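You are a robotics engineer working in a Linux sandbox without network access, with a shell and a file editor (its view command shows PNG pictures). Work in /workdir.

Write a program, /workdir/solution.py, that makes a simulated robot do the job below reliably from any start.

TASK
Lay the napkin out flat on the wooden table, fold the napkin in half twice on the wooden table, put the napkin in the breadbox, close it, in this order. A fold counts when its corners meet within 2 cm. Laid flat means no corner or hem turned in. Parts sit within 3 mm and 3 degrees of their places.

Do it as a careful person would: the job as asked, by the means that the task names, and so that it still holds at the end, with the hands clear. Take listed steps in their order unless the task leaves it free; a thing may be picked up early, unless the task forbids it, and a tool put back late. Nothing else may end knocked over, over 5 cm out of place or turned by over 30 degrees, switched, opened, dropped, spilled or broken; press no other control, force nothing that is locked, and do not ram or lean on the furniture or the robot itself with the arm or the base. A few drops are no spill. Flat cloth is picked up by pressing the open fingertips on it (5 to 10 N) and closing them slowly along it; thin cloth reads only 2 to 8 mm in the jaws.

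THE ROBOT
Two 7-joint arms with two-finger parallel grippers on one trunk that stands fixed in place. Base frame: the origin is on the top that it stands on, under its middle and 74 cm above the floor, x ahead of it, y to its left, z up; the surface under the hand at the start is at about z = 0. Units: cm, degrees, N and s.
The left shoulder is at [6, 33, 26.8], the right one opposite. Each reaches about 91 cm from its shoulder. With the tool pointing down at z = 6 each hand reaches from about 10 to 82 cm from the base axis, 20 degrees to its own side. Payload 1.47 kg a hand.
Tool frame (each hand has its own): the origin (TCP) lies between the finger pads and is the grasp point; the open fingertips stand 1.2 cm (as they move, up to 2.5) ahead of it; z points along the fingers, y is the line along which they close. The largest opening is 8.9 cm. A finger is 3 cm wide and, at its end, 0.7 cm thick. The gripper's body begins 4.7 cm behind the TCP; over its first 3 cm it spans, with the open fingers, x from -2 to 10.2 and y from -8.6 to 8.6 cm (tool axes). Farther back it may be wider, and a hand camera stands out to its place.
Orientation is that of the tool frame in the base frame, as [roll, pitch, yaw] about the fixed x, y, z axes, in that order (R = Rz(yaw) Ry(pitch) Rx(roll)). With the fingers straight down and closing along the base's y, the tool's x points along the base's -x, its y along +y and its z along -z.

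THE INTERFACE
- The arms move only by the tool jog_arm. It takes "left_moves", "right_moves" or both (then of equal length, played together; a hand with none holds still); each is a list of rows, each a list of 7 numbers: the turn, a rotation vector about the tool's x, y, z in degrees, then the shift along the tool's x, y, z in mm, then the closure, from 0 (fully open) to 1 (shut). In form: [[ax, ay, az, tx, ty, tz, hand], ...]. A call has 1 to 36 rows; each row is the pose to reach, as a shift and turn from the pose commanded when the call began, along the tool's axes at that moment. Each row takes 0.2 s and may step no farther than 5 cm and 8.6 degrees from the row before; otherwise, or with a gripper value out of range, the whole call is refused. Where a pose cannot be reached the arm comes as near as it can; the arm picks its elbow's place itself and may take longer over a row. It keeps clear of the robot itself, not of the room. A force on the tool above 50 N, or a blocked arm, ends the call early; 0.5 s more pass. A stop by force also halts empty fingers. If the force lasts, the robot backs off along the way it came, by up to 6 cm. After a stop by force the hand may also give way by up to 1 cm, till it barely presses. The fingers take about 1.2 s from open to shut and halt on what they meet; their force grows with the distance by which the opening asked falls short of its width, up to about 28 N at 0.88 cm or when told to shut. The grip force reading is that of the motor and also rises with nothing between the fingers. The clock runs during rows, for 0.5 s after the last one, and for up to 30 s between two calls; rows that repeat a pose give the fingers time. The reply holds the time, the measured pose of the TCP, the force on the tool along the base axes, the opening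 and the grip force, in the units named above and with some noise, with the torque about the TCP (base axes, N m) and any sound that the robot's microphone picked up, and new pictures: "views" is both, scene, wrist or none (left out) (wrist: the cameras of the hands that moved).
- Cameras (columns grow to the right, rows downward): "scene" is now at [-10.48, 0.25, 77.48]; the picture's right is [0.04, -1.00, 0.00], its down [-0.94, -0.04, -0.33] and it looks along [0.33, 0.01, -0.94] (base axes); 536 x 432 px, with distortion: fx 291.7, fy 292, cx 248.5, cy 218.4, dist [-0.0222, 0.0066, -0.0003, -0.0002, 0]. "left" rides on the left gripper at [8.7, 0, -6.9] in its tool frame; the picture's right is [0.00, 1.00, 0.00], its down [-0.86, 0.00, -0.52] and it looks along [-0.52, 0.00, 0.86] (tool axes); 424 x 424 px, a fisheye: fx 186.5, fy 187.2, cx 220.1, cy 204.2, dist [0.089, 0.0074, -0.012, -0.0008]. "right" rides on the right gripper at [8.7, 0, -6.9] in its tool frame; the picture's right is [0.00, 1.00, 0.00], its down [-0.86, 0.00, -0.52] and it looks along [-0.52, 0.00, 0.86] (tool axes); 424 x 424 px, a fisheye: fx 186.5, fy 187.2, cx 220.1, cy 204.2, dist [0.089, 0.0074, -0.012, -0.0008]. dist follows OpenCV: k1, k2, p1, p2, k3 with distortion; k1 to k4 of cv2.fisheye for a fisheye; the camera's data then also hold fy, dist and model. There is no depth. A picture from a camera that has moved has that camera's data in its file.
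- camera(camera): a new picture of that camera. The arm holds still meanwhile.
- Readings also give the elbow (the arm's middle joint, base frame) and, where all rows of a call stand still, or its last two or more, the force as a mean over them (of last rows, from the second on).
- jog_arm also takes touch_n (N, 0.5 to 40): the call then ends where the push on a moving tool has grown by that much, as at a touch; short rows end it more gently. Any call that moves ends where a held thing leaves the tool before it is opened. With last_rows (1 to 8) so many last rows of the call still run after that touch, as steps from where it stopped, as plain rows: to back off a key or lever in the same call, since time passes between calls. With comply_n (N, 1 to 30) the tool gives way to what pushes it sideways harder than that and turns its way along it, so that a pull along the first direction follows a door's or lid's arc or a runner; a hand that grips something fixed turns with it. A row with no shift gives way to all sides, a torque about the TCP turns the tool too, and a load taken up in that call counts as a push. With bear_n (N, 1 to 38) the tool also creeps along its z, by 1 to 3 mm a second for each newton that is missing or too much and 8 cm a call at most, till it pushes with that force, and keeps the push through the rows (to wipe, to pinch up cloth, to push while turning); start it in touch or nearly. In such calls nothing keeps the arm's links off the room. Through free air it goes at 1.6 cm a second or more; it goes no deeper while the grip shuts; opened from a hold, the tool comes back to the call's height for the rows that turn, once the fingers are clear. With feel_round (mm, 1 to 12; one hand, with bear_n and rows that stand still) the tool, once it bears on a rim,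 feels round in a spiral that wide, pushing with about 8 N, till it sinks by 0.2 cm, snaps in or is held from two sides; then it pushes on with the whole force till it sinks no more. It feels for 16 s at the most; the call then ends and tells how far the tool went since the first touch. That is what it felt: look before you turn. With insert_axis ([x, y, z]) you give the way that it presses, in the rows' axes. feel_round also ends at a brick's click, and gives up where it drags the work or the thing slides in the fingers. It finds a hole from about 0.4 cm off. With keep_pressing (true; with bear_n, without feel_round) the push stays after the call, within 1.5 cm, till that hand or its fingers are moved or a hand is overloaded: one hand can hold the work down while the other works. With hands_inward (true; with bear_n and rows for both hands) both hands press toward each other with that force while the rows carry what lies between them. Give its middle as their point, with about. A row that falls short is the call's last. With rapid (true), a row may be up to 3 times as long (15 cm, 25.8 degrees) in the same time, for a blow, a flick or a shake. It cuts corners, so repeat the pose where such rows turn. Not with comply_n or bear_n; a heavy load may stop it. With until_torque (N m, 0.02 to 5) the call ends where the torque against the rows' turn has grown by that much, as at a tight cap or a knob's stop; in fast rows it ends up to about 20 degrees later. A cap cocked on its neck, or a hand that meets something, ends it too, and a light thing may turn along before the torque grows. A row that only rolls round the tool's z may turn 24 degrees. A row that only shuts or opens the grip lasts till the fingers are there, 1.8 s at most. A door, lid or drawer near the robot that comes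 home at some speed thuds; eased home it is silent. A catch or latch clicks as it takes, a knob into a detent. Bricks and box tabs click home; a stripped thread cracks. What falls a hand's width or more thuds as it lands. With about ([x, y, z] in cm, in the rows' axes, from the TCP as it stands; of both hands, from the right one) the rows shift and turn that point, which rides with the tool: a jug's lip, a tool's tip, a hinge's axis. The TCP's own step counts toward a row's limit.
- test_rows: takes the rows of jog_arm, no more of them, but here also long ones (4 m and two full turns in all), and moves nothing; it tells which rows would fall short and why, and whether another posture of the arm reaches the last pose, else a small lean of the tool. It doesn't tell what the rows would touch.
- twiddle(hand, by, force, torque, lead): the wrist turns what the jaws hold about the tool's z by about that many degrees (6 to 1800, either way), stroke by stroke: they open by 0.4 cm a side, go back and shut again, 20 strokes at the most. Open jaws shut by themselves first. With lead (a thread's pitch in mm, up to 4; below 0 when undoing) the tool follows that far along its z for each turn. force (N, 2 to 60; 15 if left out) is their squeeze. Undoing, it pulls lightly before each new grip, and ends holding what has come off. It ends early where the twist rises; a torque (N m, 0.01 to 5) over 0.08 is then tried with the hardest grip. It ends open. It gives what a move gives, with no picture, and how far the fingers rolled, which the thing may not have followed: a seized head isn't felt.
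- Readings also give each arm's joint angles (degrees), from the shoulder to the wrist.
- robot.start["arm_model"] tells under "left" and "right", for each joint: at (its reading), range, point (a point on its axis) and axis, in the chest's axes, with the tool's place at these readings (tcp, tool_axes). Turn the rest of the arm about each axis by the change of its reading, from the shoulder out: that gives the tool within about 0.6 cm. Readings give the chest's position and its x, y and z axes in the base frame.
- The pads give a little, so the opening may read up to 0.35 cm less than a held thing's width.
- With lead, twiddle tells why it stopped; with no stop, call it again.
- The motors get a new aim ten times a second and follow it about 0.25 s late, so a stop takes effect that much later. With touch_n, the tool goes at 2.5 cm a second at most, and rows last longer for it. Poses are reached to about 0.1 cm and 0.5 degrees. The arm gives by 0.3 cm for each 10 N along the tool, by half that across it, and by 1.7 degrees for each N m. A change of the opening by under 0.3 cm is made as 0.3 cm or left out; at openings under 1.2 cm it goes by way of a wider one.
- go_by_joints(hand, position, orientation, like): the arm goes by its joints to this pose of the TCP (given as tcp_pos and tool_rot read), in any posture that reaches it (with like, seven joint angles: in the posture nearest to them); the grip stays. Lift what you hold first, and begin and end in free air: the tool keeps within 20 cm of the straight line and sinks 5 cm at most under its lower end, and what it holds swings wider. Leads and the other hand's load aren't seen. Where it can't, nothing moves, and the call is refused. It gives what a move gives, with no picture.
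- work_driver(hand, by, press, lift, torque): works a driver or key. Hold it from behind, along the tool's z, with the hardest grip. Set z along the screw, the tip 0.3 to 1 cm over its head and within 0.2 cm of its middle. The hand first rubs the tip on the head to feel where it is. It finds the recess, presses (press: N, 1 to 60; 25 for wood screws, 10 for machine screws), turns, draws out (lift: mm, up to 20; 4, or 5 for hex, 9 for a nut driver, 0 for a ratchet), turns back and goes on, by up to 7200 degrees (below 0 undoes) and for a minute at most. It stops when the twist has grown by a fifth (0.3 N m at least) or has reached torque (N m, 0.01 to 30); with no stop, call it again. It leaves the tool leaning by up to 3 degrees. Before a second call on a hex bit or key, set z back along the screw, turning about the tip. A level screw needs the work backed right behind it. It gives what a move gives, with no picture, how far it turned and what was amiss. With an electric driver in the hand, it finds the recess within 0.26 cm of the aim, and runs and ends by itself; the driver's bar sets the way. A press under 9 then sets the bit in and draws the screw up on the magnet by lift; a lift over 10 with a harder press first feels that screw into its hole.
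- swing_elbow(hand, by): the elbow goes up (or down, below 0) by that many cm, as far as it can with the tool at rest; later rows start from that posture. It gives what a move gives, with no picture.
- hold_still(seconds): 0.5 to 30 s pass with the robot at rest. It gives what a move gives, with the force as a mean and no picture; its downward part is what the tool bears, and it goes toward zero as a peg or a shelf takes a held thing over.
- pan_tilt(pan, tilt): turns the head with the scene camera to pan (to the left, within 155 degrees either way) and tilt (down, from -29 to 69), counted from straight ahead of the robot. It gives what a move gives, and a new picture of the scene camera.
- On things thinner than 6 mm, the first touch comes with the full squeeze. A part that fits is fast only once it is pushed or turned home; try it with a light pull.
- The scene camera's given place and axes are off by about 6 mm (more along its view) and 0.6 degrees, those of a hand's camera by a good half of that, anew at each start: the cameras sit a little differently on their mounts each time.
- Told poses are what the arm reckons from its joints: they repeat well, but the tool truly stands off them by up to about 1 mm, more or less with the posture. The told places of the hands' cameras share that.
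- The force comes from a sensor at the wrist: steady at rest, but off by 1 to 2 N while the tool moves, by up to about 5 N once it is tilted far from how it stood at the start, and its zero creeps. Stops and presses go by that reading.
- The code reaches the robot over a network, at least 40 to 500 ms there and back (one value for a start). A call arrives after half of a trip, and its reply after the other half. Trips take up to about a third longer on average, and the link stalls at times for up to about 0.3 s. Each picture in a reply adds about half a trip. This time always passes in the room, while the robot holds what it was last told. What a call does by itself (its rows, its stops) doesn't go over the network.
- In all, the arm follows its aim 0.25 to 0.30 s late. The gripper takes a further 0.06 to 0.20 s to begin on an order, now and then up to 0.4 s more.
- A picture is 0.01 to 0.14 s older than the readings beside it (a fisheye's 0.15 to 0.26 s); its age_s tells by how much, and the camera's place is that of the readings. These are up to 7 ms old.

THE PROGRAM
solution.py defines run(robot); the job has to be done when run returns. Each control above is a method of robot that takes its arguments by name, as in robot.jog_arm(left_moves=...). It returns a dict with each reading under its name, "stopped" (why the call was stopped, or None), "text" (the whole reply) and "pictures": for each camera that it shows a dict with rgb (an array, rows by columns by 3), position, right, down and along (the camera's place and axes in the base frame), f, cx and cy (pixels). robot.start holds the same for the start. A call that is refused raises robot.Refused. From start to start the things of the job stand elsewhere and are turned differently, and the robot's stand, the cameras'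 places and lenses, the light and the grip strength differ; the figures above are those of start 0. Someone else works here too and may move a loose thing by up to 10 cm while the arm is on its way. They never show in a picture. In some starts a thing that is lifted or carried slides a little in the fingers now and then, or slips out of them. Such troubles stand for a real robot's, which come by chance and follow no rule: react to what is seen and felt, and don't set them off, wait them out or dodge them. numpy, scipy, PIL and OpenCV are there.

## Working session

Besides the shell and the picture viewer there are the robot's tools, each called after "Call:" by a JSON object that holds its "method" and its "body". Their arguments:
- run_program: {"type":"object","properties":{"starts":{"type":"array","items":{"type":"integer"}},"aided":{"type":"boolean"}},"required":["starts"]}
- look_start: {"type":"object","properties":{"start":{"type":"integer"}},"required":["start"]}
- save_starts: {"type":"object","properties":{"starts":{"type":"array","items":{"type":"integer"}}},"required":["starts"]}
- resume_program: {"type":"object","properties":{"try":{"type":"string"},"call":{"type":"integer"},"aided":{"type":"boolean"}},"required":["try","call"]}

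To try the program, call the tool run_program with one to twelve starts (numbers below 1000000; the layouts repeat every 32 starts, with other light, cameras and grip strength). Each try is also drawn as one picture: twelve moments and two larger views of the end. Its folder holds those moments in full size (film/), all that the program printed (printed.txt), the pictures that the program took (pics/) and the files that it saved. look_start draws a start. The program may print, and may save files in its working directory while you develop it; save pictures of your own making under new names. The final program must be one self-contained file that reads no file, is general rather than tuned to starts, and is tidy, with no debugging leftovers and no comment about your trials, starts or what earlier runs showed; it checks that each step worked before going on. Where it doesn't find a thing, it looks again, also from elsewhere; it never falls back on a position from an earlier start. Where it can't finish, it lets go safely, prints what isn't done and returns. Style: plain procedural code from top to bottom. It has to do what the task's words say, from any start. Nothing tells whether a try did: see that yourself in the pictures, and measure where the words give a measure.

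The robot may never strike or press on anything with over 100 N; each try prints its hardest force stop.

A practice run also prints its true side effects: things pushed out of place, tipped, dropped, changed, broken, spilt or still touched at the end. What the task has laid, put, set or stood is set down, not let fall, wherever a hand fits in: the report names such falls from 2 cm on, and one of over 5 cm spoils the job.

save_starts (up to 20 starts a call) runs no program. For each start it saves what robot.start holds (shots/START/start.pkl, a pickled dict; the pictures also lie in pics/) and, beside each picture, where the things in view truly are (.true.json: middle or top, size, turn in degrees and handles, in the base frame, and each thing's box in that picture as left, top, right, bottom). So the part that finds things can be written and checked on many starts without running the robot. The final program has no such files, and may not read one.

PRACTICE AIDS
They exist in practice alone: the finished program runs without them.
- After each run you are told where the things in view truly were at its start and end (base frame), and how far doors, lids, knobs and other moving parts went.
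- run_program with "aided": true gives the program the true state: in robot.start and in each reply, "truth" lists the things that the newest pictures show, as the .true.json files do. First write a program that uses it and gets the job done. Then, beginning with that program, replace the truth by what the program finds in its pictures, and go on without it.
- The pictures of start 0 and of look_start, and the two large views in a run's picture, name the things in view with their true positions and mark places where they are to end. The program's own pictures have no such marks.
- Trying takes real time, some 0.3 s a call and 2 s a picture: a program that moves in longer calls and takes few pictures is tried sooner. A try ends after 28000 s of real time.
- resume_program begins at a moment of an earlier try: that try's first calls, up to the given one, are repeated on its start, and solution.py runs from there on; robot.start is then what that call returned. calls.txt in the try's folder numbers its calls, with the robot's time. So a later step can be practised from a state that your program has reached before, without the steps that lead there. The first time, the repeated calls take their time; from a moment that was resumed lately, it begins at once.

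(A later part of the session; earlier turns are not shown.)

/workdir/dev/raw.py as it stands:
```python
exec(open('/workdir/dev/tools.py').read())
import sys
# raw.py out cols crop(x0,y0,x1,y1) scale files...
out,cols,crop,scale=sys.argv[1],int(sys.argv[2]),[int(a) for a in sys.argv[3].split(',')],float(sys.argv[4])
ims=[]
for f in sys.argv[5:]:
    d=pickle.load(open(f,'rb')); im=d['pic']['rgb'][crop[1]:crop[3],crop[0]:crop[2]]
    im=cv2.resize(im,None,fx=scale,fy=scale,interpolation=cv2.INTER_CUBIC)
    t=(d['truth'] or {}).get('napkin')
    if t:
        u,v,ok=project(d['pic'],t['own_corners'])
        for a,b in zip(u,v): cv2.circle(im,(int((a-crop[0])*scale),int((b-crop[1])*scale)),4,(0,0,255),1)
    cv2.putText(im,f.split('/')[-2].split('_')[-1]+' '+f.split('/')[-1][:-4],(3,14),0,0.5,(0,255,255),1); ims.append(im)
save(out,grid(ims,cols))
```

```bash
cd /workdir; for s in 12 15 18 21 16 0; do echo $s; grep "== true pinched left\|== A[hd]" runs/054_start$s/log.txt | cut -c1-150; done; python dev/raw.py /tmp/a.png 4 0,0,424,330 1 runs/054_start{12,15,18,21}/k*_Ah.pkl runs/054_start{12,15,18,21}/k*_Ad.pkl runs/054_start{12,15,18,21}/k*_Aend.pkl
```

```text
12
  == true pinched left w 0.2 off +0.10 long 29.2 k -0.2 | right w 0.2 off +0.17 long 29.3 k -0.4 |
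  == Ah call 242 w 0.2 0.2 k0 [59.7  6.7  2.6] rel0 [[0.5, 3.1, 0.3], [1.8, 33.0, -1.3], [1.4, 32.6, -0.3]] top 18.3 max 33.1
  == Ad call 244 w 0.2 0.2 k0 [36.3  8.2  0.1] rel0 [[-1.6, 9.9, 0.0], [19.8, 28.2, 0.2], [19.4, 27.9, 0.3]] top 2.6 max 34.5
15
  == true pinched left w 0.19 off +0.13 long 28.8 k +0.1 | right w 0.24 off -0.34 long 28.0 k -0.3 |
  == Ah call 177 w 0.19 0.19 k0 [57.3 36.   2.9] rel0 [[-1.3, -32.5, -0.3], [-0.9, -30.7, -1.3], [-1.6, -2.7, 1.0]] top 18.5 max 32.5
  == Ad call 179 w 0.19 0.19 k0 [52.7 33.1  0.1] rel0 [[-18.9, -28.3, 0.0], [-17.9, -26.9, 0.0], [-9.7, 0.5, 0.5]] top 2.6 max 34.0
18
  == true pinched left w 0.33 off +0.08 long 29.9 k -0.6 | right w 0.26 off +0.39 long 29.6 k -1.0 |
  == Ah call 133 w 0.17 0.23 k0 [62.2  7.5  2.5] rel0 [[-0.4, 0.3, -0.9], [1.6, 33.2, -1.2], [3.0, 31.9, 0.5]] top 18.6 max 33.3
  == Ad call 135 w 0.17 0.26 k0 [37.2  9.1  0.2] rel0 [[0.9, -0.1, -0.1], [19.8, 28.0, -0.1], [18.1, 28.6, 0.6]] top 2.3 max 34.3
21
  == true pinched left w 0.73 off -0.28 long 29.1 k -1.4 | right w 0.2 off +0.87 long 29.9 k -1.5 |
  == Ah call 168 w 0.2 0.2 k0 [56.5  3.6  2.7] rel0 [[-0.6, 33.5, 0.1], [-1.2, 35.0, -0.9], [-0.4, 1.4, -3.1]] top 18.0 max 35.0
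  == Ad call 170 w 0.2 0.2 k0 [34.1  5.3  0.2] rel0 [[18.8, 27.9, 0.0], [19.9, 29.8, -0.1], [3.6, -0.2, 0.0]] top 2.0 max 35.8
16
  == true pinched left w 0.81 off -0.28 long 29.0 k -1.0 | right w 0.19 off +0.05 long 31.0 k -1.4 |
  == Ah call 136 w 0.25 0.19 k0 [58.9  7.1  1. ] rel0 [[-0.1, 0.7, 0.2], [-0.7, 34.4, 1.1], [-0.3, 34.2, 1.5]] top 18.2 max 34.4
  == Ad call 138 w 0.25 0.19 k0 [35.8  7.9  0.1] rel0 [[0.2, 0.5, 0.0], [18.2, 29.7, 0.0], [17.7, 29.3, 0.4]] top 2.3 max 34.8
0
  == true pinched left w 1.01 off +0.61 long 30.2 k +0.4 | right w 0.2 off +0.06 long 29.5 k +0.4 |
  == Ah call 189 w 0.2 0.2 k0 [58.6  3.2  1.4] rel0 [[-1.0, 34.1, 1.7], [-3.0, 32.9, 0.2], [-1.3, -0.4, -0.3]] top 19.0 max 34.6
  == Ad call 191 w 0.2 0.2 k0 [34.6  4.6  1. ] rel0 [[17.9, 29.2, -0.8], [18.5, 28.7, -0.9], [0.2, -0.4, -0.7]] top 2.8 max 34.5
```

View /tmp/a.png

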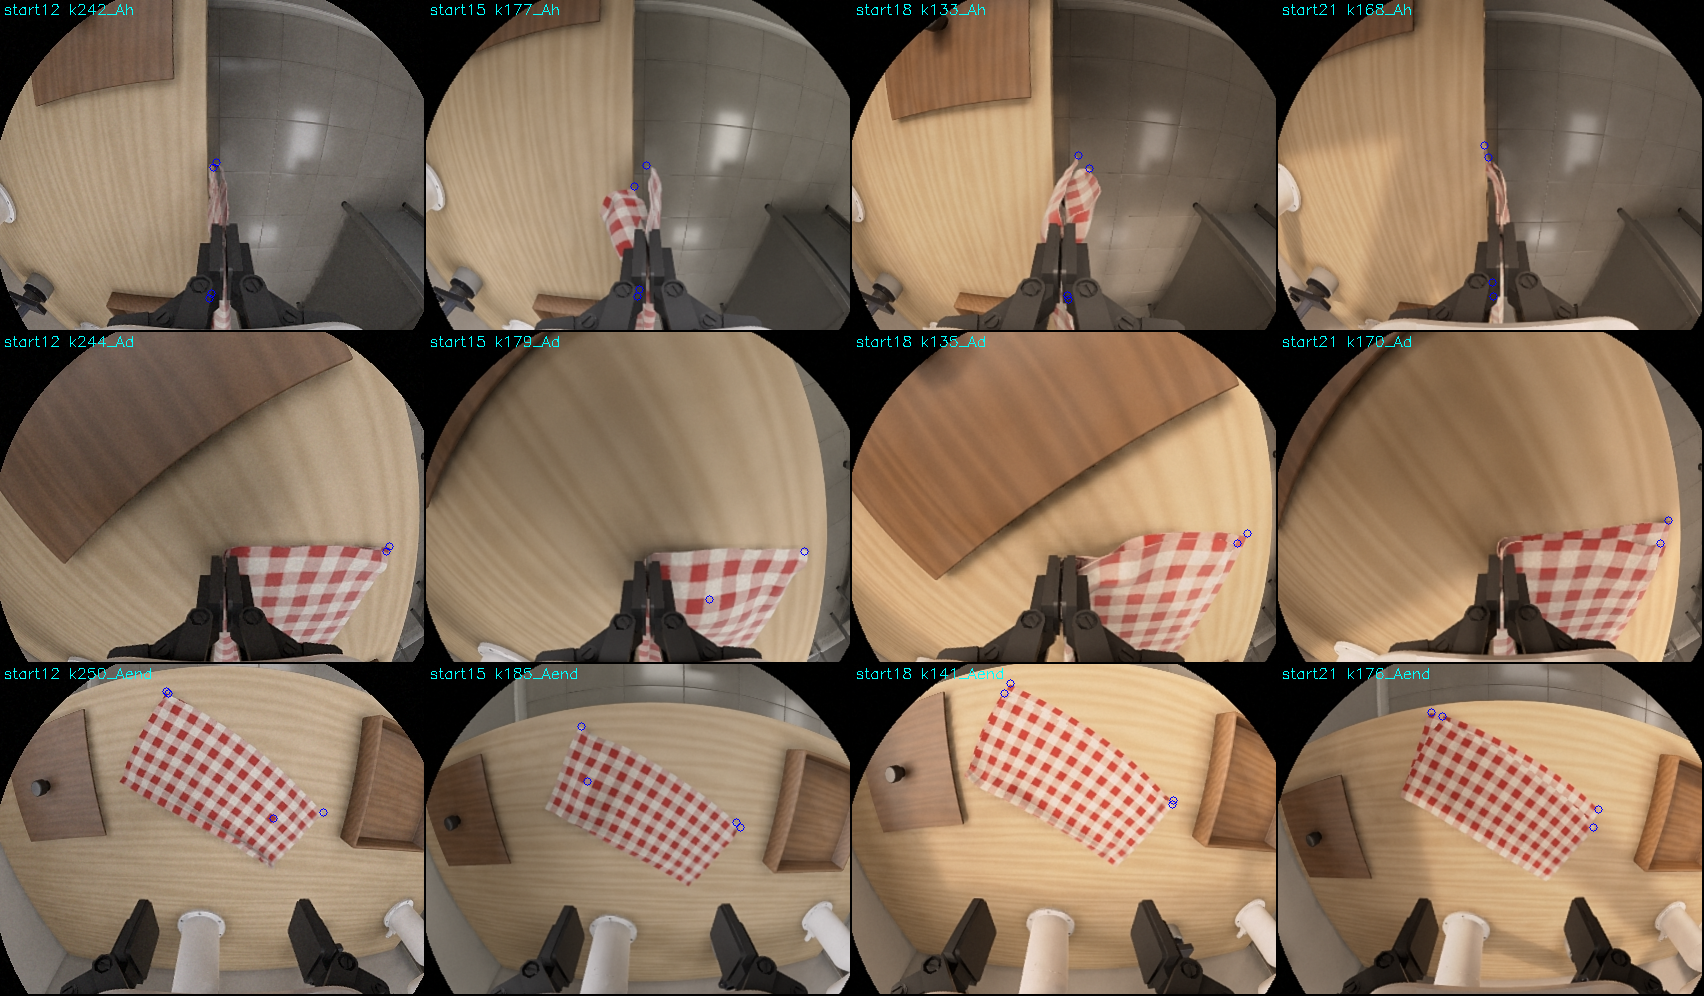

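```bash
cd /workdir; for s in 14 16 18 8 0; do echo $s; grep -B4 "== Cp" runs/054_start$s/log.txt | grep "left\|right" | cut -c1-130; grep "== \(Be\|C[phd]\)" runs/054_start$s/log.txt | sed 's/call [0-9]* //' | cut -c1-150; done; python dev/raw.py /tmp/a.png 4 0,0,424,330 1 $(for s in 14 16 18; do echo runs/054_start$s/k*_Bend.pkl runs/054_start$s/k*_Cp.pkl runs/054_start$s/k*_Ch.pkl runs/054_start$s/k*_Cend.pkl; done)
```

```text
14
     press left 0.21 z 2.23 right 0.06 z 2.38
     left [39.  20.8  2.7 83.4 -1.8  0. ] force=[-1.6, 0.0, 7.1] moment=[0.03, -0.03, 0.01] grip_width=0.65 elbow=[12.31, 30.99, 5
     right [ 37.4   7.5   2.9 -96.5  -2.7  -8.1] force=[-1.9, 0.1, 7.8] moment=[-0.07, 0.02, 0.0] grip_width=1.05 elbow=[15.6, -20
  == Be w 8.88 8.88 k0 [50.4  5.1  0.6] rel0 [[0.5, 0.2, -0.3], [0.4, 0.4, -0.5], [0.5, 0.5, -0.5]] top 2.2 max 0.9
  == Cp w 0.65 1.05 k0 [50.8  5.4  0.7] rel0 [[0.4, 0.0, -0.4], [0.2, 0.2, -0.5], [0.3, 0.3, -0.6]] top 2.9 max 0.7
  == Ch w 0.59 1.05 k0 [ 59.  -24.2   2.3] rel0 [[-0.9, 3.1, -2.1], [-1.7, 3.1, -1.8], [-3.0, 0.7, -1.7]] top 19.1 max 4.0
  == Cd w 0.59 1.05 k0 [ 47.3 -25.1   0.9] rel0 [[2.1, 3.3, 1.8], [2.1, 2.7, 1.2], [1.7, 0.5, -0.2]] top 4.1 max 4.3
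16
     press left 0.04 z 2.26 right -0.37 z 2.40
     left [38.3 28.   2.8 90.9 -2.   0.1] force=[-2.4, -1.1, 7.6] moment=[-0.11, -0.03, -0.02] grip_width=0.53 elbow=[10.5, 32.29,
     right [ 38.4  14.6   2.9 -88.8  -1.5  -8.2] force=[-1.7, 1.2, 8.1] moment=[-0.06, 0.06, -0.03] grip_width=0.65 elbow=[16.69, 
  == Be w 8.87 8.83 k0 [50.9 12.   0.1] rel0 [[0.7, 1.1, 0.0], [1.3, 0.7, 0.0], [1.3, 1.1, 0.6]] top 2.0 max 1.8
  == Cp w 0.53 0.65 k0 [50.8 11.9  0.1] rel0 [[0.7, 1.1, 0.0], [1.4, 0.7, 0.0], [1.4, 1.1, 0.6]] top 2.6 max 1.9
  == Ch w 0.43 0.37 k0 [ 57.6 -19.7   3.9] rel0 [[1.8, 1.5, -0.7], [1.6, 3.3, -1.5], [1.6, 4.2, -0.8]] top 18.9 max 4.6
  == Cd w 0.43 0.37 k0 [ 45.3 -19.8   0.7] rel0 [[1.2, 0.9, 0.2], [1.4, 2.4, 0.1], [1.5, 2.6, 0.6]] top 3.7 max 3.1
18
     press left 0.30 z 2.19 right 0.10 z 2.39
     left [43.5 27.4  2.6 89.8 -1.8  0.3] force=[-2.6, -1.3, 8.9] moment=[0.01, -0.02, -0.01] grip_width=0.59 elbow=[14.61, 32.09,
     right [ 43.3  14.2   2.8 -90.4  -2.3  -8.4] force=[-2.2, 0.5, 8.3] moment=[-0.02, 0.0, -0.01] grip_width=0.53 elbow=[17.8, -1
  == Be w 8.88 8.88 k0 [56.6 12.3  0.1] rel0 [[0.5, 0.0, 0.1], [0.1, -0.3, 0.2], [-0.4, 0.6, 1.2]] top 1.5 max 1.5
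  == Cp w 0.59 0.53 k0 [56.5 12.4  0.1] rel0 [[0.6, 0.0, 0.1], [0.1, -0.4, 0.2], [-0.3, 0.6, 1.2]] top 2.5 max 1.5
  == Ch w 0.33 0.36 k0 [ 62.3 -14.8   0.2] rel0 [[0.4, -0.1, -0.2], [0.9, -0.4, 0.3], [1.4, -1.1, 2.3]] top 18.4 max 2.9
  == Cd w 0.33 0.36 k0 [ 53.8 -14.9   0.7] rel0 [[0.4, 0.0, 0.1], [0.1, -0.2, 0.1], [-2.9, -0.3, 0.9]] top 3.8 max 3.4
8
     press left 0.05 z 2.23 right -0.13 z 2.44
     left [43.5 28.5  2.7 89.8 -2.  -0.1] force=[-2.1, -2.6, 8.0] moment=[-0.2, -0.06, -0.02] grip_width=0.32 elbow=[14.4, 32.29, 
     right [ 43.2  15.4   2.9 -89.9  -2.3  -8.4] force=[-1.7, 2.3, 7.6] moment=[-0.06, 0.04, -0.03] grip_width=1.12 elbow=[17.8, -
  == Be w 8.88 8.84 k0 [56.9 13.5  0.5] rel0 [[0.1, 0.3, 0.6], [-1.4, -0.9, -0.4], [0.2, 0.0, -0.1]] top 2.1 max 2.2
  == Cp w 0.32 1.12 k0 [56.9 13.6  0.5] rel0 [[0.2, 0.4, 0.6], [-1.4, -0.9, -0.4], [0.1, -0.1, -0.1]] top 2.5 max 2.3
  == Ch w 0.32 1.08 k0 [ 63.8 -16.    2.3] rel0 [[1.5, 1.0, -0.1], [-0.9, 2.1, -1.3], [0.1, 0.0, -0.9]] top 18.6 max 2.9
  == Cd w 0.32 1.08 k0 [ 53.3 -15.8   1.2] rel0 [[0.1, 0.4, 0.6], [0.4, 0.0, -0.3], [0.3, -0.4, -0.1]] top 3.6 max 1.1
0
     press left 0.18 z 2.25 right -0.32 z 2.40
     left [38.2 22.7  2.7 89.9 -2.2  0.1] force=[-2.8, -0.4, 6.7] moment=[-0.09, -0.16, 0.0] grip_width=0.56 elbow=[11.32, 31.3, 5
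     right [ 38.    9.4   2.9 -90.3  -2.1  -8.4] force=[-2.1, 1.1, 7.3] moment=[0.0, -0.06, -0.02] grip_width=0.56 elbow=[14.91, -
  == Be w 8.68 8.88 k0 [50.7  7.4  0.1] rel0 [[1.1, 0.9, 0.1], [0.9, 0.1, 0.0], [1.4, 0.5, 0.0]] top 2.1 max 1.5
  == Cp w 0.56 0.56 k0 [50.6  7.4  0.1] rel0 [[1.0, 0.8, 0.1], [0.9, 0.0, 0.0], [1.3, 0.5, 0.0]] top 2.6 max 1.4
  == Ch w 0.48 0.36 k0 [ 56.2 -20.3   0.8] rel0 [[2.0, -0.5, 1.0], [0.8, -0.6, 0.3], [0.0, -0.3, 0.1]] top 18.8 max 2.3
  == Cd w 0.48 0.36 k0 [ 48.5 -20.9   0.7] rel0 [[-1.0, 0.4, 0.4], [-0.2, -0.2, 0.1], [0.1, -0.1, 0.1]] top 3.7 max 1.2
```

View /tmp/a.png

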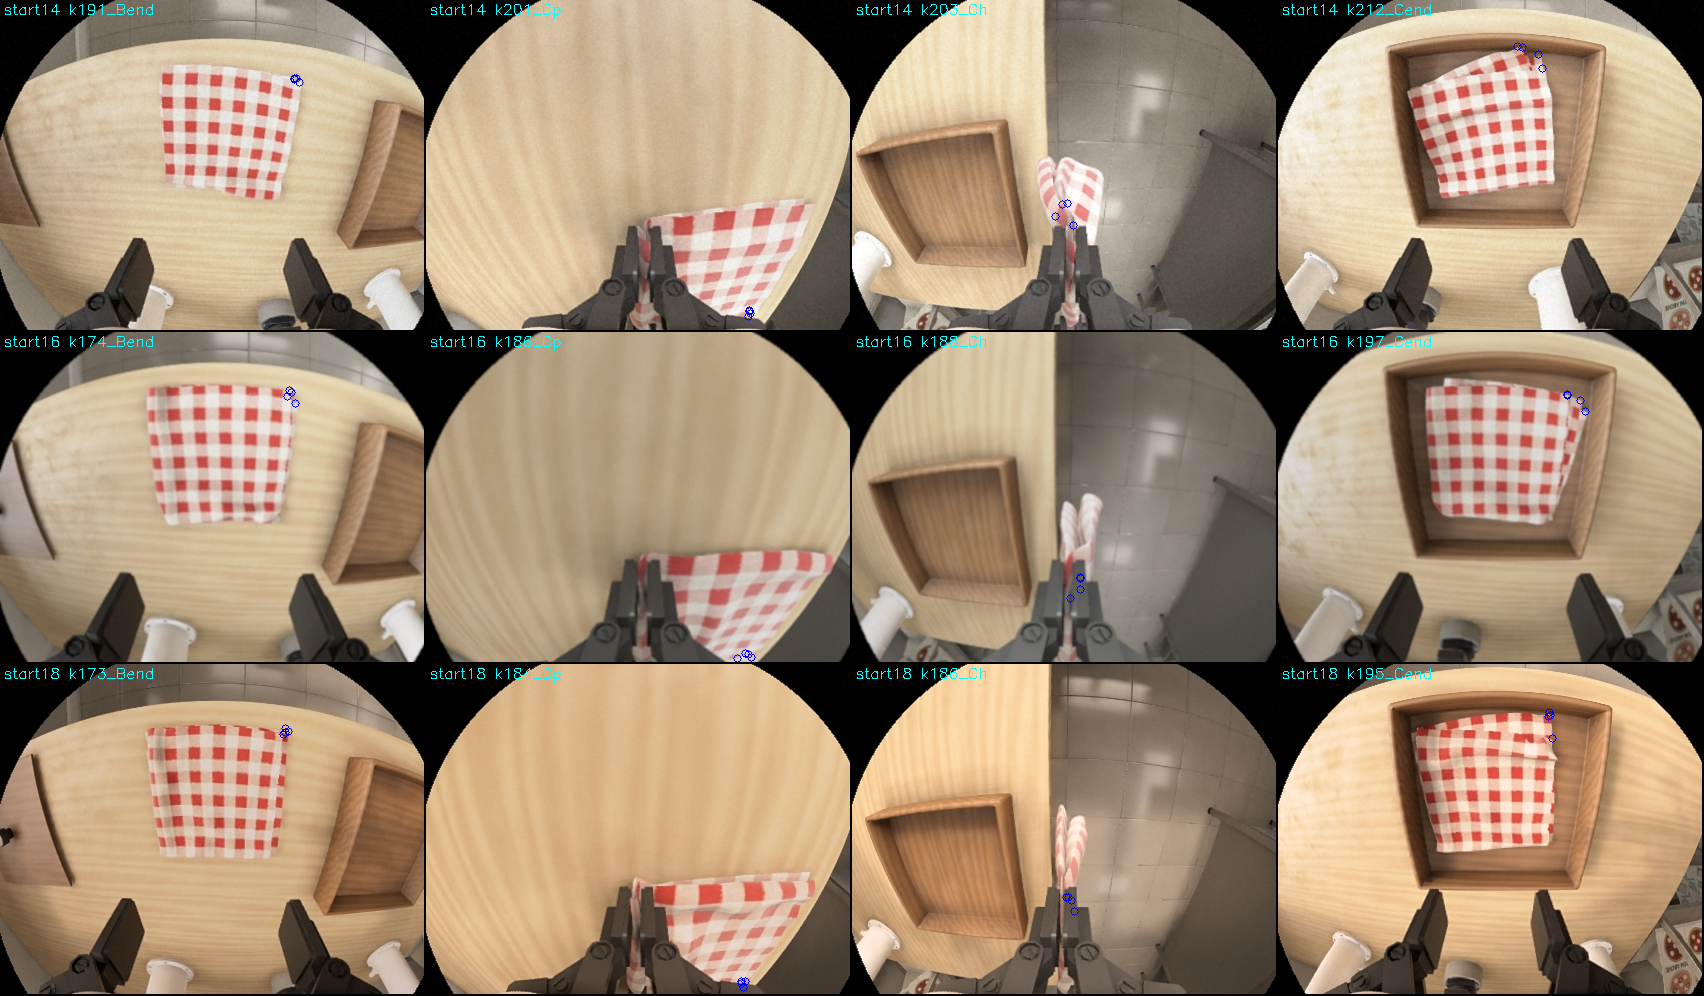

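```bash
cd /workdir/runs; python /tmp/op.py 054 2>&1 | cut -c1-170 | head -60; echo; grep -h "held\|sunk\|seat\|TROUBLE" 054_start16/log.txt 054_start15/log.txt | cut -c1-130 | tail -42
```

```text
Traceback (most recent call last):
  File "/tmp/op.py", line 5, in <module>
    L=open(f'{sys.argv[1]}_start{s}/log.txt').read().split('\n')
      ~~~~^^^^^^^^^^^^^^^^^^^^^^^^^^^^^^^^^^^
FileNotFoundError: [Errno 2] No such file or directory: '054_start1/log.txt'

   held None [38.38 -9.15 11.28 -0.3   0.    0.2 ]
   held None [38.2  -9.12 11.2  -0.6   0.1   0.3 ]
   held None [38.55 -9.15 11.14 -0.1   0.    0.3 ]
   held None [38.21 -9.09 11.17 -0.4   0.1   0.3 ]
   held None [38.51 -9.14 10.89 -0.4  -0.1  -0.1 ]
   held None [38.48 -9.06 11.18 -0.4   0.    0.1 ]
   held None [38.27 -9.14 10.95 -0.7   0.1  -0.2 ]
   STOPPED: stopped in row 24 (left hand): the held thing left the tool; the commanded pose is now the measured one ('left', array
   TROUBLE: the napkin was lost or a hand was stopped
   held [ 38.35 -13.96   0.01   8.24  -0.61  -0.09] [ 38.41 -13.98  11.01   0.1    0.2    0.2 ]
   held [ 38.44 -13.83   0.01   8.22  -0.6   -0.19] [ 38.54 -13.83  11.01   0.2    0.2    0.2 ]
   sunk -0.66 slid 0.18
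   seat [-0.03  0.4  -0.04  0.63  0.16 -0.09]
```

```bash
cd /workdir; sed -i 's/^for s in .*:/for s in sorted(int(d.split("start")[1]) for d in __import__("glob").glob(sys.argv[1]+"_*")):/' /tmp/op.py; cat /tmp/op.py | head -30; cd runs; python /tmp/op.py 054 2>&1 | cut -c1-170 | head -60; cd ..; python dev/raw.py /tmp/a.png 4 0,0,424,424 1 $(ls runs/054_start16/k*_held.pkl | head -2) $(ls runs/054_start16/k*_box.pkl | head -1) $(ls runs/054_start15/k*_held.pkl | head -1); grep -A6 "STOPPED" runs/054_start15/log.txt | cut -c1-150;  grep -B4 "STOPPED" runs/054_start15/log.txt | cut -c1-150
```

```text
import re,sys,glob,ast
import numpy as np
def unit(d): return np.array([np.cos(np.radians(d)),np.sin(np.radians(d))])
for s in sorted(int(d.split("start")[1]) for d in __import__("glob").glob(sys.argv[1]+"_*")):
    L=open(f'{sys.argv[1]}_start{s}/log.txt').read().split('\n')
    K=None; act=None; w=''
    print('==',s)
    for i,l in enumerate(L):
        if l.startswith('FLAT'): print('   FLAT'); break
        if l.startswith('-> '): act=l[3:20].split('{')[0]; w=''; blocked=''
        if l.startswith('[gathered]'):
            for mm in L[i+1:i+3]:
                q=re.match(r'\s+(left|right) .*grip_width=([\d.\-]+)',mm)
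                if q: w+=q.group(1)[0]+q.group(2)+' '
        if 'blocked' in l: blocked='B'
        if 'stretch' in l: w+='('+l.strip()[8:]+')'
        if 'TROUBLE' in l: blocked='LOST'
        m=re.match(r'\s+napkin (\[\[.*?\]\]) ([\d.]+) ([\d.]+)',l)
        if m and act and re.match(r'\[u',L[i-1]):
            K=np.array(ast.literal_eval(m.group(1)))
            if float(m.group(2))>0.88:
                c=K[:,:2].mean(0); K=np.array([K[np.argmax((K[:,:2]-c)@unit(a))] for a in (45,135,-135,-45)])
                d=np.linalg.norm(K[:,:2]-np.roll(K[:,:2],-1,0),axis=1)
                print(f'  {act:17s}',w,blocked,'=> sides',d.round(1),'z',K[:,2],m.group(2),m.group(3),'diag',np.linalg.norm(K[:2,:2]-K[2:,:2],axis=1).round(1))
            act=None
        if l.startswith('   close'): print('        flaws',l[l.index('flaws')+6:l.index('diag')])
== 0
  spread 1.18 1     r0.2 l0.17   => sides [31.3 32.5 32.9 32.8] z [0.1 0.1 1.3 0.1] 0.93 2.0 diag [46.  45.6]
  open [135]        l0.17 r0.2   => sides [33.8 33.3 34.1 34. ] z [0.1 1.5 0.1 0.7] 0.99 1.5 diag [48.3 47.3]
        flaws [0.44 0.67 0.25 0.24] sides [33.9 34.  34.1 33.8] 
== 8
  spread 1.15 -1    r0.2 l0.2   => sides [33.2 31.8 33.2 33.8] z [0.3 0.6 0.8 0.1] 0.98 1.3 diag [46.9 46.5]
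        flaws [0.59 0.16 0.29 0.83] sides [33.7 33.7 33.8 34.1] 
  square              => sides [33.9 33.1 34.  34.1] z [0.3 0.4 0.8 0.1] 0.98 0.8 diag [47.6 47.9]
        flaws [0.49 0.21 0.2  0.74] sides [33.9 33.9 33.8 34.1] 
== 12
  spread 1.29 -1    r0.2 l0.2   => sides [31.2 29.7 32.4 34.2] z [0.1 0.1 0.1 0.1] 0.96 1.3 diag [45.3 44.7]
        flaws [3. 3. 3. 3.] sides [33.8 29.6 34.5 34.2] 
  spread 1.14 1     r0.24 l0.16   => sides [30.9 32.5 33.1 34. ] z [0.1 0.1 0.1 0.2] 0.95 1.1 diag [47.3 44.9]
        flaws [1.42 0.27 0.08 0.52] sides [32.2 33.5 33.4 33.6] 
  open [135]        l0.2 r0.2   => sides [33.1 33.5 34.3 34.2] z [0.1 0.1 0.2 0.1] 0.99 0.8 diag [47.9 47.7]
        flaws [0.39 0.47 0.24 0.33] sides [33.8 33.9 34.2 34. ] 
== 13
  spread 0.96 -1    r0.2 l0.23 (25.4 to 27.2 of 27.3 False)  => sides [32.9 32.5 32.8 34.3] z [0.5 0.1 0.8 0.1] 0.98 1.1 diag [46.2 47.5]
        flaws [0.53 0.2  0.17 1.38] sides [33.6 34.3 34.  34.1] 
  open [-135]       l0.2 r0.13 r0.2 (25.7 to 26.7 of 27.3 True)  => sides [31.6 31.2 34.2 33.9] z [0.1 1.  0.1 0.5] 0.97 1.0 diag [47.8 44.7]
  open [135]        l0.2 r0.23   => sides [32.  34.7 34.4 32.6] z [0.9 0.1 0.2 0.1] 0.99 0.9 diag [46.2 48.2]
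        flaws [0.1  2.57 0.47 0.1 ] sides [33.8 34.  34.6 34.3] 
  open [45]         l0.2 r0.2   => sides [34.4 33.2 30.2 32.4] z [0.1 0.1 0.1 1. ] 0.98 1.3 diag [46.6 45.4]
        flaws [0.24 0.58 2.58 0.38] sides [34.  33.8 34.1 34. ] 
== 14
  spread 1.3 -1     r0.16 l0.19 (25.6 to 27.3 of 27.3 False)  => sides [34.5 34.6 33.1 33.9] z [0.1 0.1 0.2 1.3] 0.98 1.3 diag [48.2 48. ]
        flaws [ 0.22  0.39  0.57 -0.09] sides [34.3 34.2 33.2 33.9] 
== 15
  open [-45]        l0.19 r1.0 (23.7 to 27.3 of 27.3 False)  => sides [34.2 30.5 29.1 34.4] z [0.1 0.1 0.6 0.9] 0.97 2.0 diag [42.4 47.8]
  open [-135]       l0.24 r0.19 (25.6 to 27.2 of 27.3 False)  => sides [30.5 30.6 34.2 34.3] z [0.1 0.6 0.4 0.1] 0.97 2.2 diag [48.  43.4]
        flaws [3.14 0.32 0.24 0.54] sides [32.8 33.4 33.6 34.3] 
  open [135]        l0.19 r0.11 r0.19 (25.8 to 27.1 of 27.3 True)  => sides [34.5 33.2 33.5 34.1] z [0.1 0.5 0.1 0.1] 0.99 0.9 diag [47.2 48.4]
        flaws [0.41 0.22 0.44 0.46] sides [34.1 33.7 33.7 34.1] 
== 16
  spread 0.96 1     r0.19 l0.12 l0.68 (24.9 to 26.3 of 27.3 True)  => sides [30.7 32.9 32.4 34.6] z [0.1 0.3 0.1 0.1] 0.91 1.7 diag [46.6 45.8]
  open []           l0.19 r0.19 (25.4 to 27.4 of 27.3 False)  => sides [34.6 32.4 34.5 34.1] z [0.3 0.2 0.2 0.1] 0.97 1.1 diag [47.5 48.4]
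        flaws [0.36 0.41 0.1  0.51] sides [34.1 33.5 34.1 34. ] 
== 18
  spread 1.26 -1    r0.2 l0.0 l0.4 (25.3 to 27.2 of 27.3 False)  => sides [33.9 33.9 34.3 33.3] z [1.1 0.1 0.4 0.2] 0.98 1.1 diag [47.5 48.3]
        flaws [ 0.52  0.75 -0.02 -0.04] sides [33.7 34.  33.8 33.7] 
== 19
  spread 1.18 -1    r0.16 l0.2   => sides [34.4 34.1 33.1 33.4] z [0.3 0.2 0.1 1.3] 0.98 1.3 diag [48.6 46.9]
        flaws [ 0.31  0.57  0.69 -0.05] sides [34.1 34.2 33.6 33.4] 
  square              => sides [34.4 34.  34.  34. ] z [0.1 0.2 0.1 0.7] 1.0 0.8 diag [48.5 47.9]
        flaws [ 0.33  0.6   0.64 -0.08] sides [34.2 34.1 34.  34. ] 
== 20
  spread 0.93 1     r0.2 l0.2 (25.4 to 27.1 of 27.3 True)  => sides [31.6 33.3 31.8 33.2] z [0.1 0.1 1.5 0.1] 0.9 1.5 diag [48.1 43.7]
  open []           l0.2 r0.2   => sides [34.3 33.1 32.4 34.3] z [0.1 0.1 0.1 0.1] 0.96 1.1 diag [47.1 47.7]
        flaws [0.36 0.09 0.6  0.67] sides [34.3 34.  32.8 34.4] 
  open []           l0.36 r0.2 (26.5 to 27.3 of 27.3 False)  => sides [33.1 32.5 33.1 34.3] z [0.1 0.4 0.1 0.1] 0.99 0.6 diag [46.5 47.6]
        flaws [0.73 0.4  0.26 1.64] sides [34.1 33.8 34.1 34.2] 
  open [-135]       l0.2 r0.16   => sides [32.9 28.8 31.8 33.9] z [0.2 0.1 1.8 0.1] 0.96 1.8 diag [43.9 46. ]
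        flaws [1.52 0.98 0.34 1.6 ] sides [34.  34.1 31.9 34.1] 
  open [135, -135]  l0.2 r0.2 (25.5 to 27.1 of 27.3 False)  => sides [29.  30.4 31.9 34.1] z [0.1 1.3 0.1 0.3] 0.92 1.8 diag [44.8 43.8]
== 21
  spread 1.15 1     r0.0 l0.2 r0.2 (25.9 to 27.2 of 27.3 False)  => sides [32.9 28.9 26.2 34.3] z [0.1 0.5 0.1 0.1] 0.91 2.3 diag [39.7 46.1]
  open [-135]       l0.25 r0.2 (23.8 to 27.2 of 27.3 False)  => sides [29.9 27.4 34.1 34. ] z [0.1 0.4 0.1 0.1] 0.94 2.0 diag [47.5 40.5]
  open [135]        l0.25 r0.2   => sides [34.4 34.  34.  33.6] z [0.4 0.1 0.1 0.1] 0.99 1.0 diag [47.9 48.2]
        flaws [0.5  0.25 0.61 0.54] sides [34.  34.2 34.4 33.9] 
== 22
   STOPPED: stopped in row 24 (left hand): the held thing left the tool; the commanded pose is now the measured one ('left', array([38., 10., 11.,  0.
[lost] call=250 t=513.0 real=2277
     left [38.3 10.3 11.   0.1  0.  -0.1] force=[0.1, -0.2, 0.0] moment=[0.03, 0.0, 0.03] grip_width=0.0 elbow=[8.08, 29.92, 56.31]
   TROUBLE: the napkin was lost or a hand was stopped
   measure lid 0.82 0.43 [37.9 13.1  0. ] [38.05 13.14  1.1   1.18 -0.98  0.67]
     true breadbox [38.3, -14.0, 2.5] 90.0 0 [0.0, 5.0]
     true breadbox lid [38.0, 13.1, 2.1] 91.0 0 [0.0, 4.2]
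     true breadbox [38.3, -14.0, 2.5] 90.0 0 [0.0, 5.0]
     true breadbox lid [39.3, 66.8, 2.1] 90.0 0 [0.0, 4.2]
[knob] call=249 t=507.7 real=2271
     left [39.3 66.9  4.1  0.3 -0.2  0.2] force=[0.0, -0.1, 1.1] moment=[-0.24, 0.0, -0.01] grip_width=3.16 elbow=[16.08, 43.29, 52.8]
   STOPPED: stopped in row 24 (left hand): the held thing left the tool; the commanded pose is now the measured one ('left', array([38., 10., 11.,  0.
```

View /tmp/a.png

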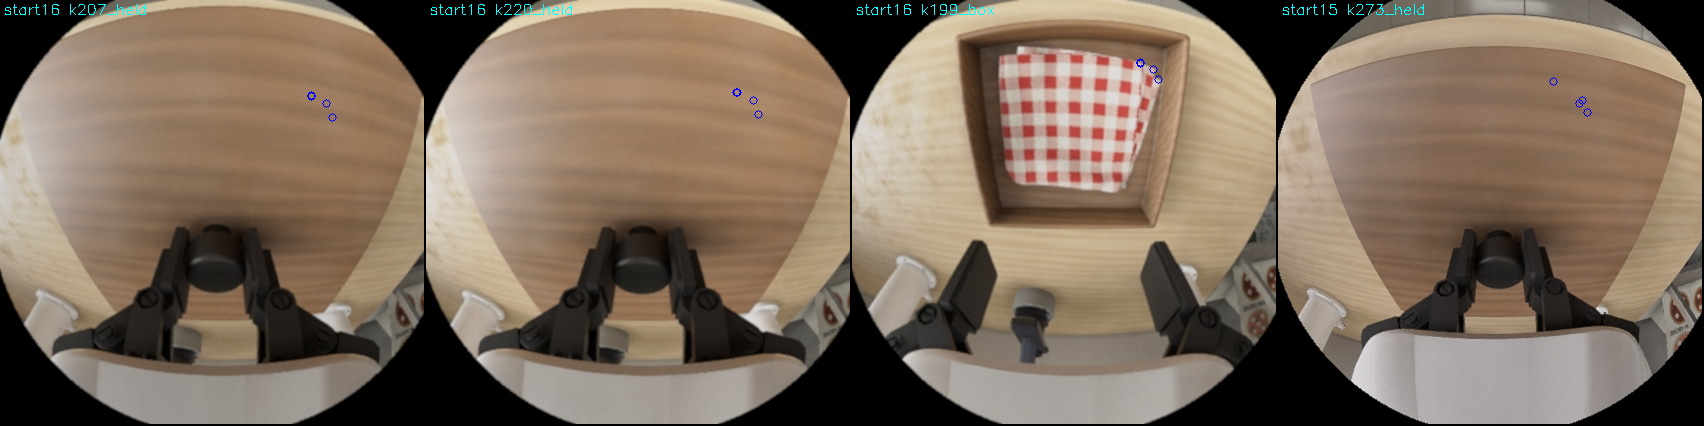

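```bash
cd /workdir; wc -l dev/base.py dev/vis.py dev/vbox.py dev/main.py; cat dev/base.py
```

```text
  239 dev/base.py
  163 dev/vis.py
  139 dev/vbox.py
  989 dev/main.py
 1530 total
import time
import numpy as np
import cv2
from scipy.spatial.transform import Rotation as Rot

S = {}
np.set_printoptions(suppress=True, linewidth=200)


def log(*a):
    with open("log.txt", "a") as f:
        print(*a, file=f)

HANDS = ("left", "right")
BASE = {"left": np.array([6.0, 33.0]), "right": np.array([6.0, -33.0])}


class Trouble(Exception):
    pass


def unit(deg):
    return np.array([np.cos(np.radians(deg)), np.sin(np.radians(deg))])


def angle(v):
    return float(np.degrees(np.arctan2(v[1], v[0])))


def wrap(a, period=360.0):
    return (a + period / 2) % period - period / 2


def rotation(pose):
    """pose = [x, y, z, cam, tx, ty]: cam is the bearing of the hand's camera from the fingers, (tx, ty) the lean of the hand's top in degrees."""
    lean = Rot.from_rotvec([-pose[5], pose[4], 0.0], degrees=True)
    return (lean * Rot.from_euler("z", pose[3], degrees=True)).as_matrix() @ np.diag([1.0, -1.0, -1.0])


def P(xy, z, cam, lean=(0.0, 0.0)):
    return np.array([xy[0], xy[1], z, cam, lean[0], lean[1]], float)


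def twist(h, xy, cam):
    return wrap(cam - angle(np.asarray(xy[:2]) - BASE[h]))


def note(r):
    S["n"] = S.get("n", -1) + 1
    if "time_s" in r:
        S["last"] = r
    for h in HANDS:
        if h + "_tcp_pos" in r:
            p = np.array(r[h + "_tcp_pos"], float)
            R = Rot.from_euler("xyz", r[h + "_tool_rot"], degrees=True).as_matrix()
            up = -R[:, 2]
            lean = up[:2] / (np.linalg.norm(up[:2]) + 1e-9) * np.degrees(np.arccos(np.clip(up[2], -1, 1)))
            cam = angle(Rot.from_rotvec([lean[1], -lean[0], 0.0], degrees=True).apply(R[:, 0]))
            tw = twist(h, p, cam)
            roll = r[h + "_joint angles"][6] * (1 if h == "left" else -1)
            S[h] = P(p, p[2], angle(p[:2] - BASE[h]) + roll + wrap(tw - roll), lean)
    if "truth" in r:
        tr = r["truth"]
        for t in (tr["things"] if isinstance(tr, dict) else tr):
            S.setdefault("truth", {})[t["name"]] = t
    return r


def begin(robot):
    S["robot"] = robot
    note(robot.start)
    S["grip"] = {h: float(np.clip(1 - robot.start[h + "_grip_width"] / 8.9, 0, 1)) if robot.start[h + "_grip_force"] < 10 else 1.0 for h in HANDS}


def rows_for(h, poses, grips):
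    p0, R0 = S[h][:3], rotation(S[h])
    return [[*map(float, Rot.from_matrix(R0.T @ rotation(q)).as_rotvec(degrees=True)), *map(float, R0.T @ (q[:3] - p0) * 10), float(g)] for q, g in zip(poses, grips)]


def play(paths, grips=None, **kw):
    n = len(next(iter(paths.values())))
    grips = grips or {}
    for i in range(0, n, 36):
        args = {}
        for h, poses in paths.items():
            g = np.broadcast_to(grips.get(h, S["grip"][h]), n)[i:i + 36]
            args[h + "_moves"] = rows_for(h, poses[i:i + 36], g)
            S["grip"][h] = float(g[-1])
        try:
            r = note(S["robot"].jog_arm(**args, views="none", **kw))
        except S["robot"].Refused as e:
            raise Trouble(f"a move was refused ({e})")
        if r["stopped"]:
            if "touch_n" not in kw:
                log("   STOPPED:", r["stopped"], *((h, S[h].round(0), r[h + "_elbow"], r[h + "_joint angles"]) for h in paths))
            break
    for h in paths:
        e = np.linalg.norm(S[h][:3] - paths[h][-1][:3])
        if e > 0.95 and not r["stopped"] and "bear_n" not in kw:
            log("   SHORT", h, e, paths[h][-1].round(1), S[h].round(1), [l for l in r["text"].split("\n") if not l.startswith(("left_", "right_", "chest", "head", "time"))])
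    return r


def between(h, a, b, t, curved):
    q = a + (b - a) * t
    if curved:
        u, v = a[:2] - BASE[h], b[:2] - BASE[h]
        q[:2] = BASE[h] + unit(angle(u) * (1 - t) + angle(v) * t) * (np.linalg.norm(u) * (1 - t) + np.linalg.norm(v) * t)
    return q


def sideways(h):
    """How far the elbow stands to the left of the plane in which the arm reaches out."""
    return (S["last"][h + "_elbow"][:2] - BASE[h]) @ unit(angle(S[h][:2] - BASE[h]) + 90)


def off_the_wall(h, q, aside):
    """Leans the hand away from its base where the elbow, which stands so far aside, would else swing back to the wall behind the table."""
    out = q[:2] - BASE[h]
    way, more = unit(angle(out)), np.arange(0.0, 40.0)
    c, s = unit(-q[4:] @ way - more)
    wr, wz = np.linalg.norm(out) - 24.7 * s - 7.6 * c, q[2] + 24.7 * c - 7.6 * s - 26.8
    d = np.clip(np.hypot(wr, wz), 14, 64.5)
    elbow = 29.8 * np.sin(np.arctan2(wr, wz) - np.arccos((29.8**2 + d * d - 35.1**2) / (2 * 29.8 * d)))
    least = (S.get("edge", 60) - 71.5 + aside * way[1] + 4 * abs(way[1])) / max(way[0], 0.1)
    return q + np.r_[0, 0, 0, 0, way * np.interp(min(least, -7), np.maximum.accumulate(elbow), more)]


def route(goals, step=4.0, turn=7.5, curved=False):
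    """Rows through each hand's poses, played together, none longer than step or turning more than turn."""
    goals = {h: (g if isinstance(g, list) else [g]) for h, g in goals.items()}
    paths = {h: [S[h]] for h in goals}
    for k in range(max(len(g) for g in goals.values())):
        fine = {}
        for h, g in goals.items():
            q = g[min(k, len(g) - 1)].copy()
            q[3] = angle(q[:2] - BASE[h]) + twist(h, q, q[3])
            fine[h] = np.array([paths[h][-1]] + [off_the_wall(h, between(h, paths[h][-1], q, t, curved), sideways(h)) for t in np.arange(1, 21) / 20])
        steps = np.diff(list(fine.values()), axis=1)
        cost = np.maximum(np.linalg.norm(steps[..., :3], axis=2) / step, np.linalg.norm(steps[..., 3:], axis=2) / turn).max(0)
        cost = np.r_[0, np.cumsum(cost + 1e-6)]
        for h in goals:
            paths[h] += [np.array([np.interp(c, cost, col) for col in fine[h].T]) for c in np.linspace(0, cost[-1], int(cost[-1]) + 2)[1:]]
    return {h: p[1:] for h, p in paths.items()}


def move(goals, step=4.0, turn=7.5, curved=False, **kw):
    return play(route(goals, step, turn, curved), **kw)


def shifted(h, dx=0.0, dy=0.0, dz=0.0):
    return S[h] + [dx, dy, dz, 0, 0, 0]


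def closure(width):
    return float(np.clip(1 - width / 8.9, 0, 1))


def show(tag, *hands):
    r = S["last"]
    log(f"[{tag}] call={S['n']} t={r.get('time_s')} real={time.time() - S.setdefault('t0', time.time()):.0f}")
    for h in hands:
        log("    ", h, S[h].round(1), *(f"{k}={r.get(h + '_' + k)}" for k in ("force", "moment", "grip_width", "elbow")))


def nap():
    t = S.get("truth", {}).get("napkin")
    if t:
        k = np.array(t["own_corners"])
        d = np.linalg.norm(k[:, None] - k, axis=2)[np.triu_indices(4, 1)]
        log("     napkin", t["own_corners"], t["lies_open"], t["top_z"], "apart", np.sort(d).round(1))
    return t


def lid_truth():
    for name in ("breadbox", "breadbox lid"):
        t = S.get("truth", {}).get(name)
        if t:
            log("     true", name, t.get("centre"), t.get("yaw"), t.get("tilt"), t.get("foot_top_z"))


def snap(cam, tag="pic"):
    pic = note(S["robot"].camera(camera=cam))["pictures"][cam]
    keep(pic, tag)
    return pic


def keep(pic, tag):
    import pickle
    pickle.dump({"pic": pic, "truth": S.get("truth"), "hands": {h: S[h] for h in HANDS}, "S": {k: S[k] for k in ("mount", "box", "lid", "edge") if k in S}}, open(f"k{S['n']:03d}_{tag}.pkl", "wb"))


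def air(h, xy, z, cam):
    """A pose that leans toward the arm's base as far as its reach needs."""
    out = np.asarray(xy[:2], float) - BASE[h]
    r = np.linalg.norm(out)
    for t in range(0, 85):
        c, s = unit(t)
        if np.hypot(r - 24.7 * s - 7.6 * c, z + 24.7 * c - 7.6 * s - 26.8) < 61:
            break
    return P(xy, z, cam, -out / r * t)


def posture(h, pose):
    """Joint angles near the pose with the elbow straight up."""
    out = pose[:2] - BASE[h]
    r = np.linalg.norm(out)
    t = -pose[4:] @ out / r
    c, s = unit(t)
    wr, wz = r - 24.7 * s - 7.6 * c, pose[2] + 24.7 * c - 7.6 * s - 26.8
    d = np.clip(np.hypot(wr, wz), 14, 64.5)
    j4 = 202.9 - np.degrees(np.arccos((29.8**2 + 35.1**2 - d * d) / (2 * 29.8 * 35.1)))
    j2 = np.degrees(np.arctan2(wr, wz) - np.arccos((29.8**2 + d * d - 35.1**2) / (2 * 29.8 * d))) - 10.2
    side = -1 if h == "left" else 1
    return [float(a) for a in (side * angle(out), j2, 0, j4, 0, 180 - j4 - j2 + t, -side * twist(h, pose, pose[3]))]


def raise_elbows(hands, aside=4):
    """Brings elbows that have wandered aside back up."""
    for h in hands:
        before = sideways(h)
        if abs(before) > aside:
            try:
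                t, p = S["last"]["time_s"], S[h]
                note(S["robot"].swing_elbow(hand=h, by=15))
                log("   elbow", h, round(before, 1), "->", round(sideways(h), 1), "dt", round(S["last"]["time_s"] - t, 1), (S[h] - p).round(1), S["last"]["stopped"])
            except S["robot"].Refused as e:
                log("   elbow refused", h, round(before, 1), e)


def swing(h, pose):
    pose = off_the_wall(h, pose, 0)
    try:
        r = note(S["robot"].go_by_joints(hand=h, position=[float(a) for a in pose[:3]], orientation=[float(a) for a in Rot.from_matrix(rotation(pose)).as_euler("xyz", degrees=True)], like=posture(h, pose)))
        if r["stopped"]:
            log("   swing stopped", r["stopped"])
    except S["robot"].Refused as e:
        log("   swing refused", h, pose.round(1), e)
        move({h: pose})
```

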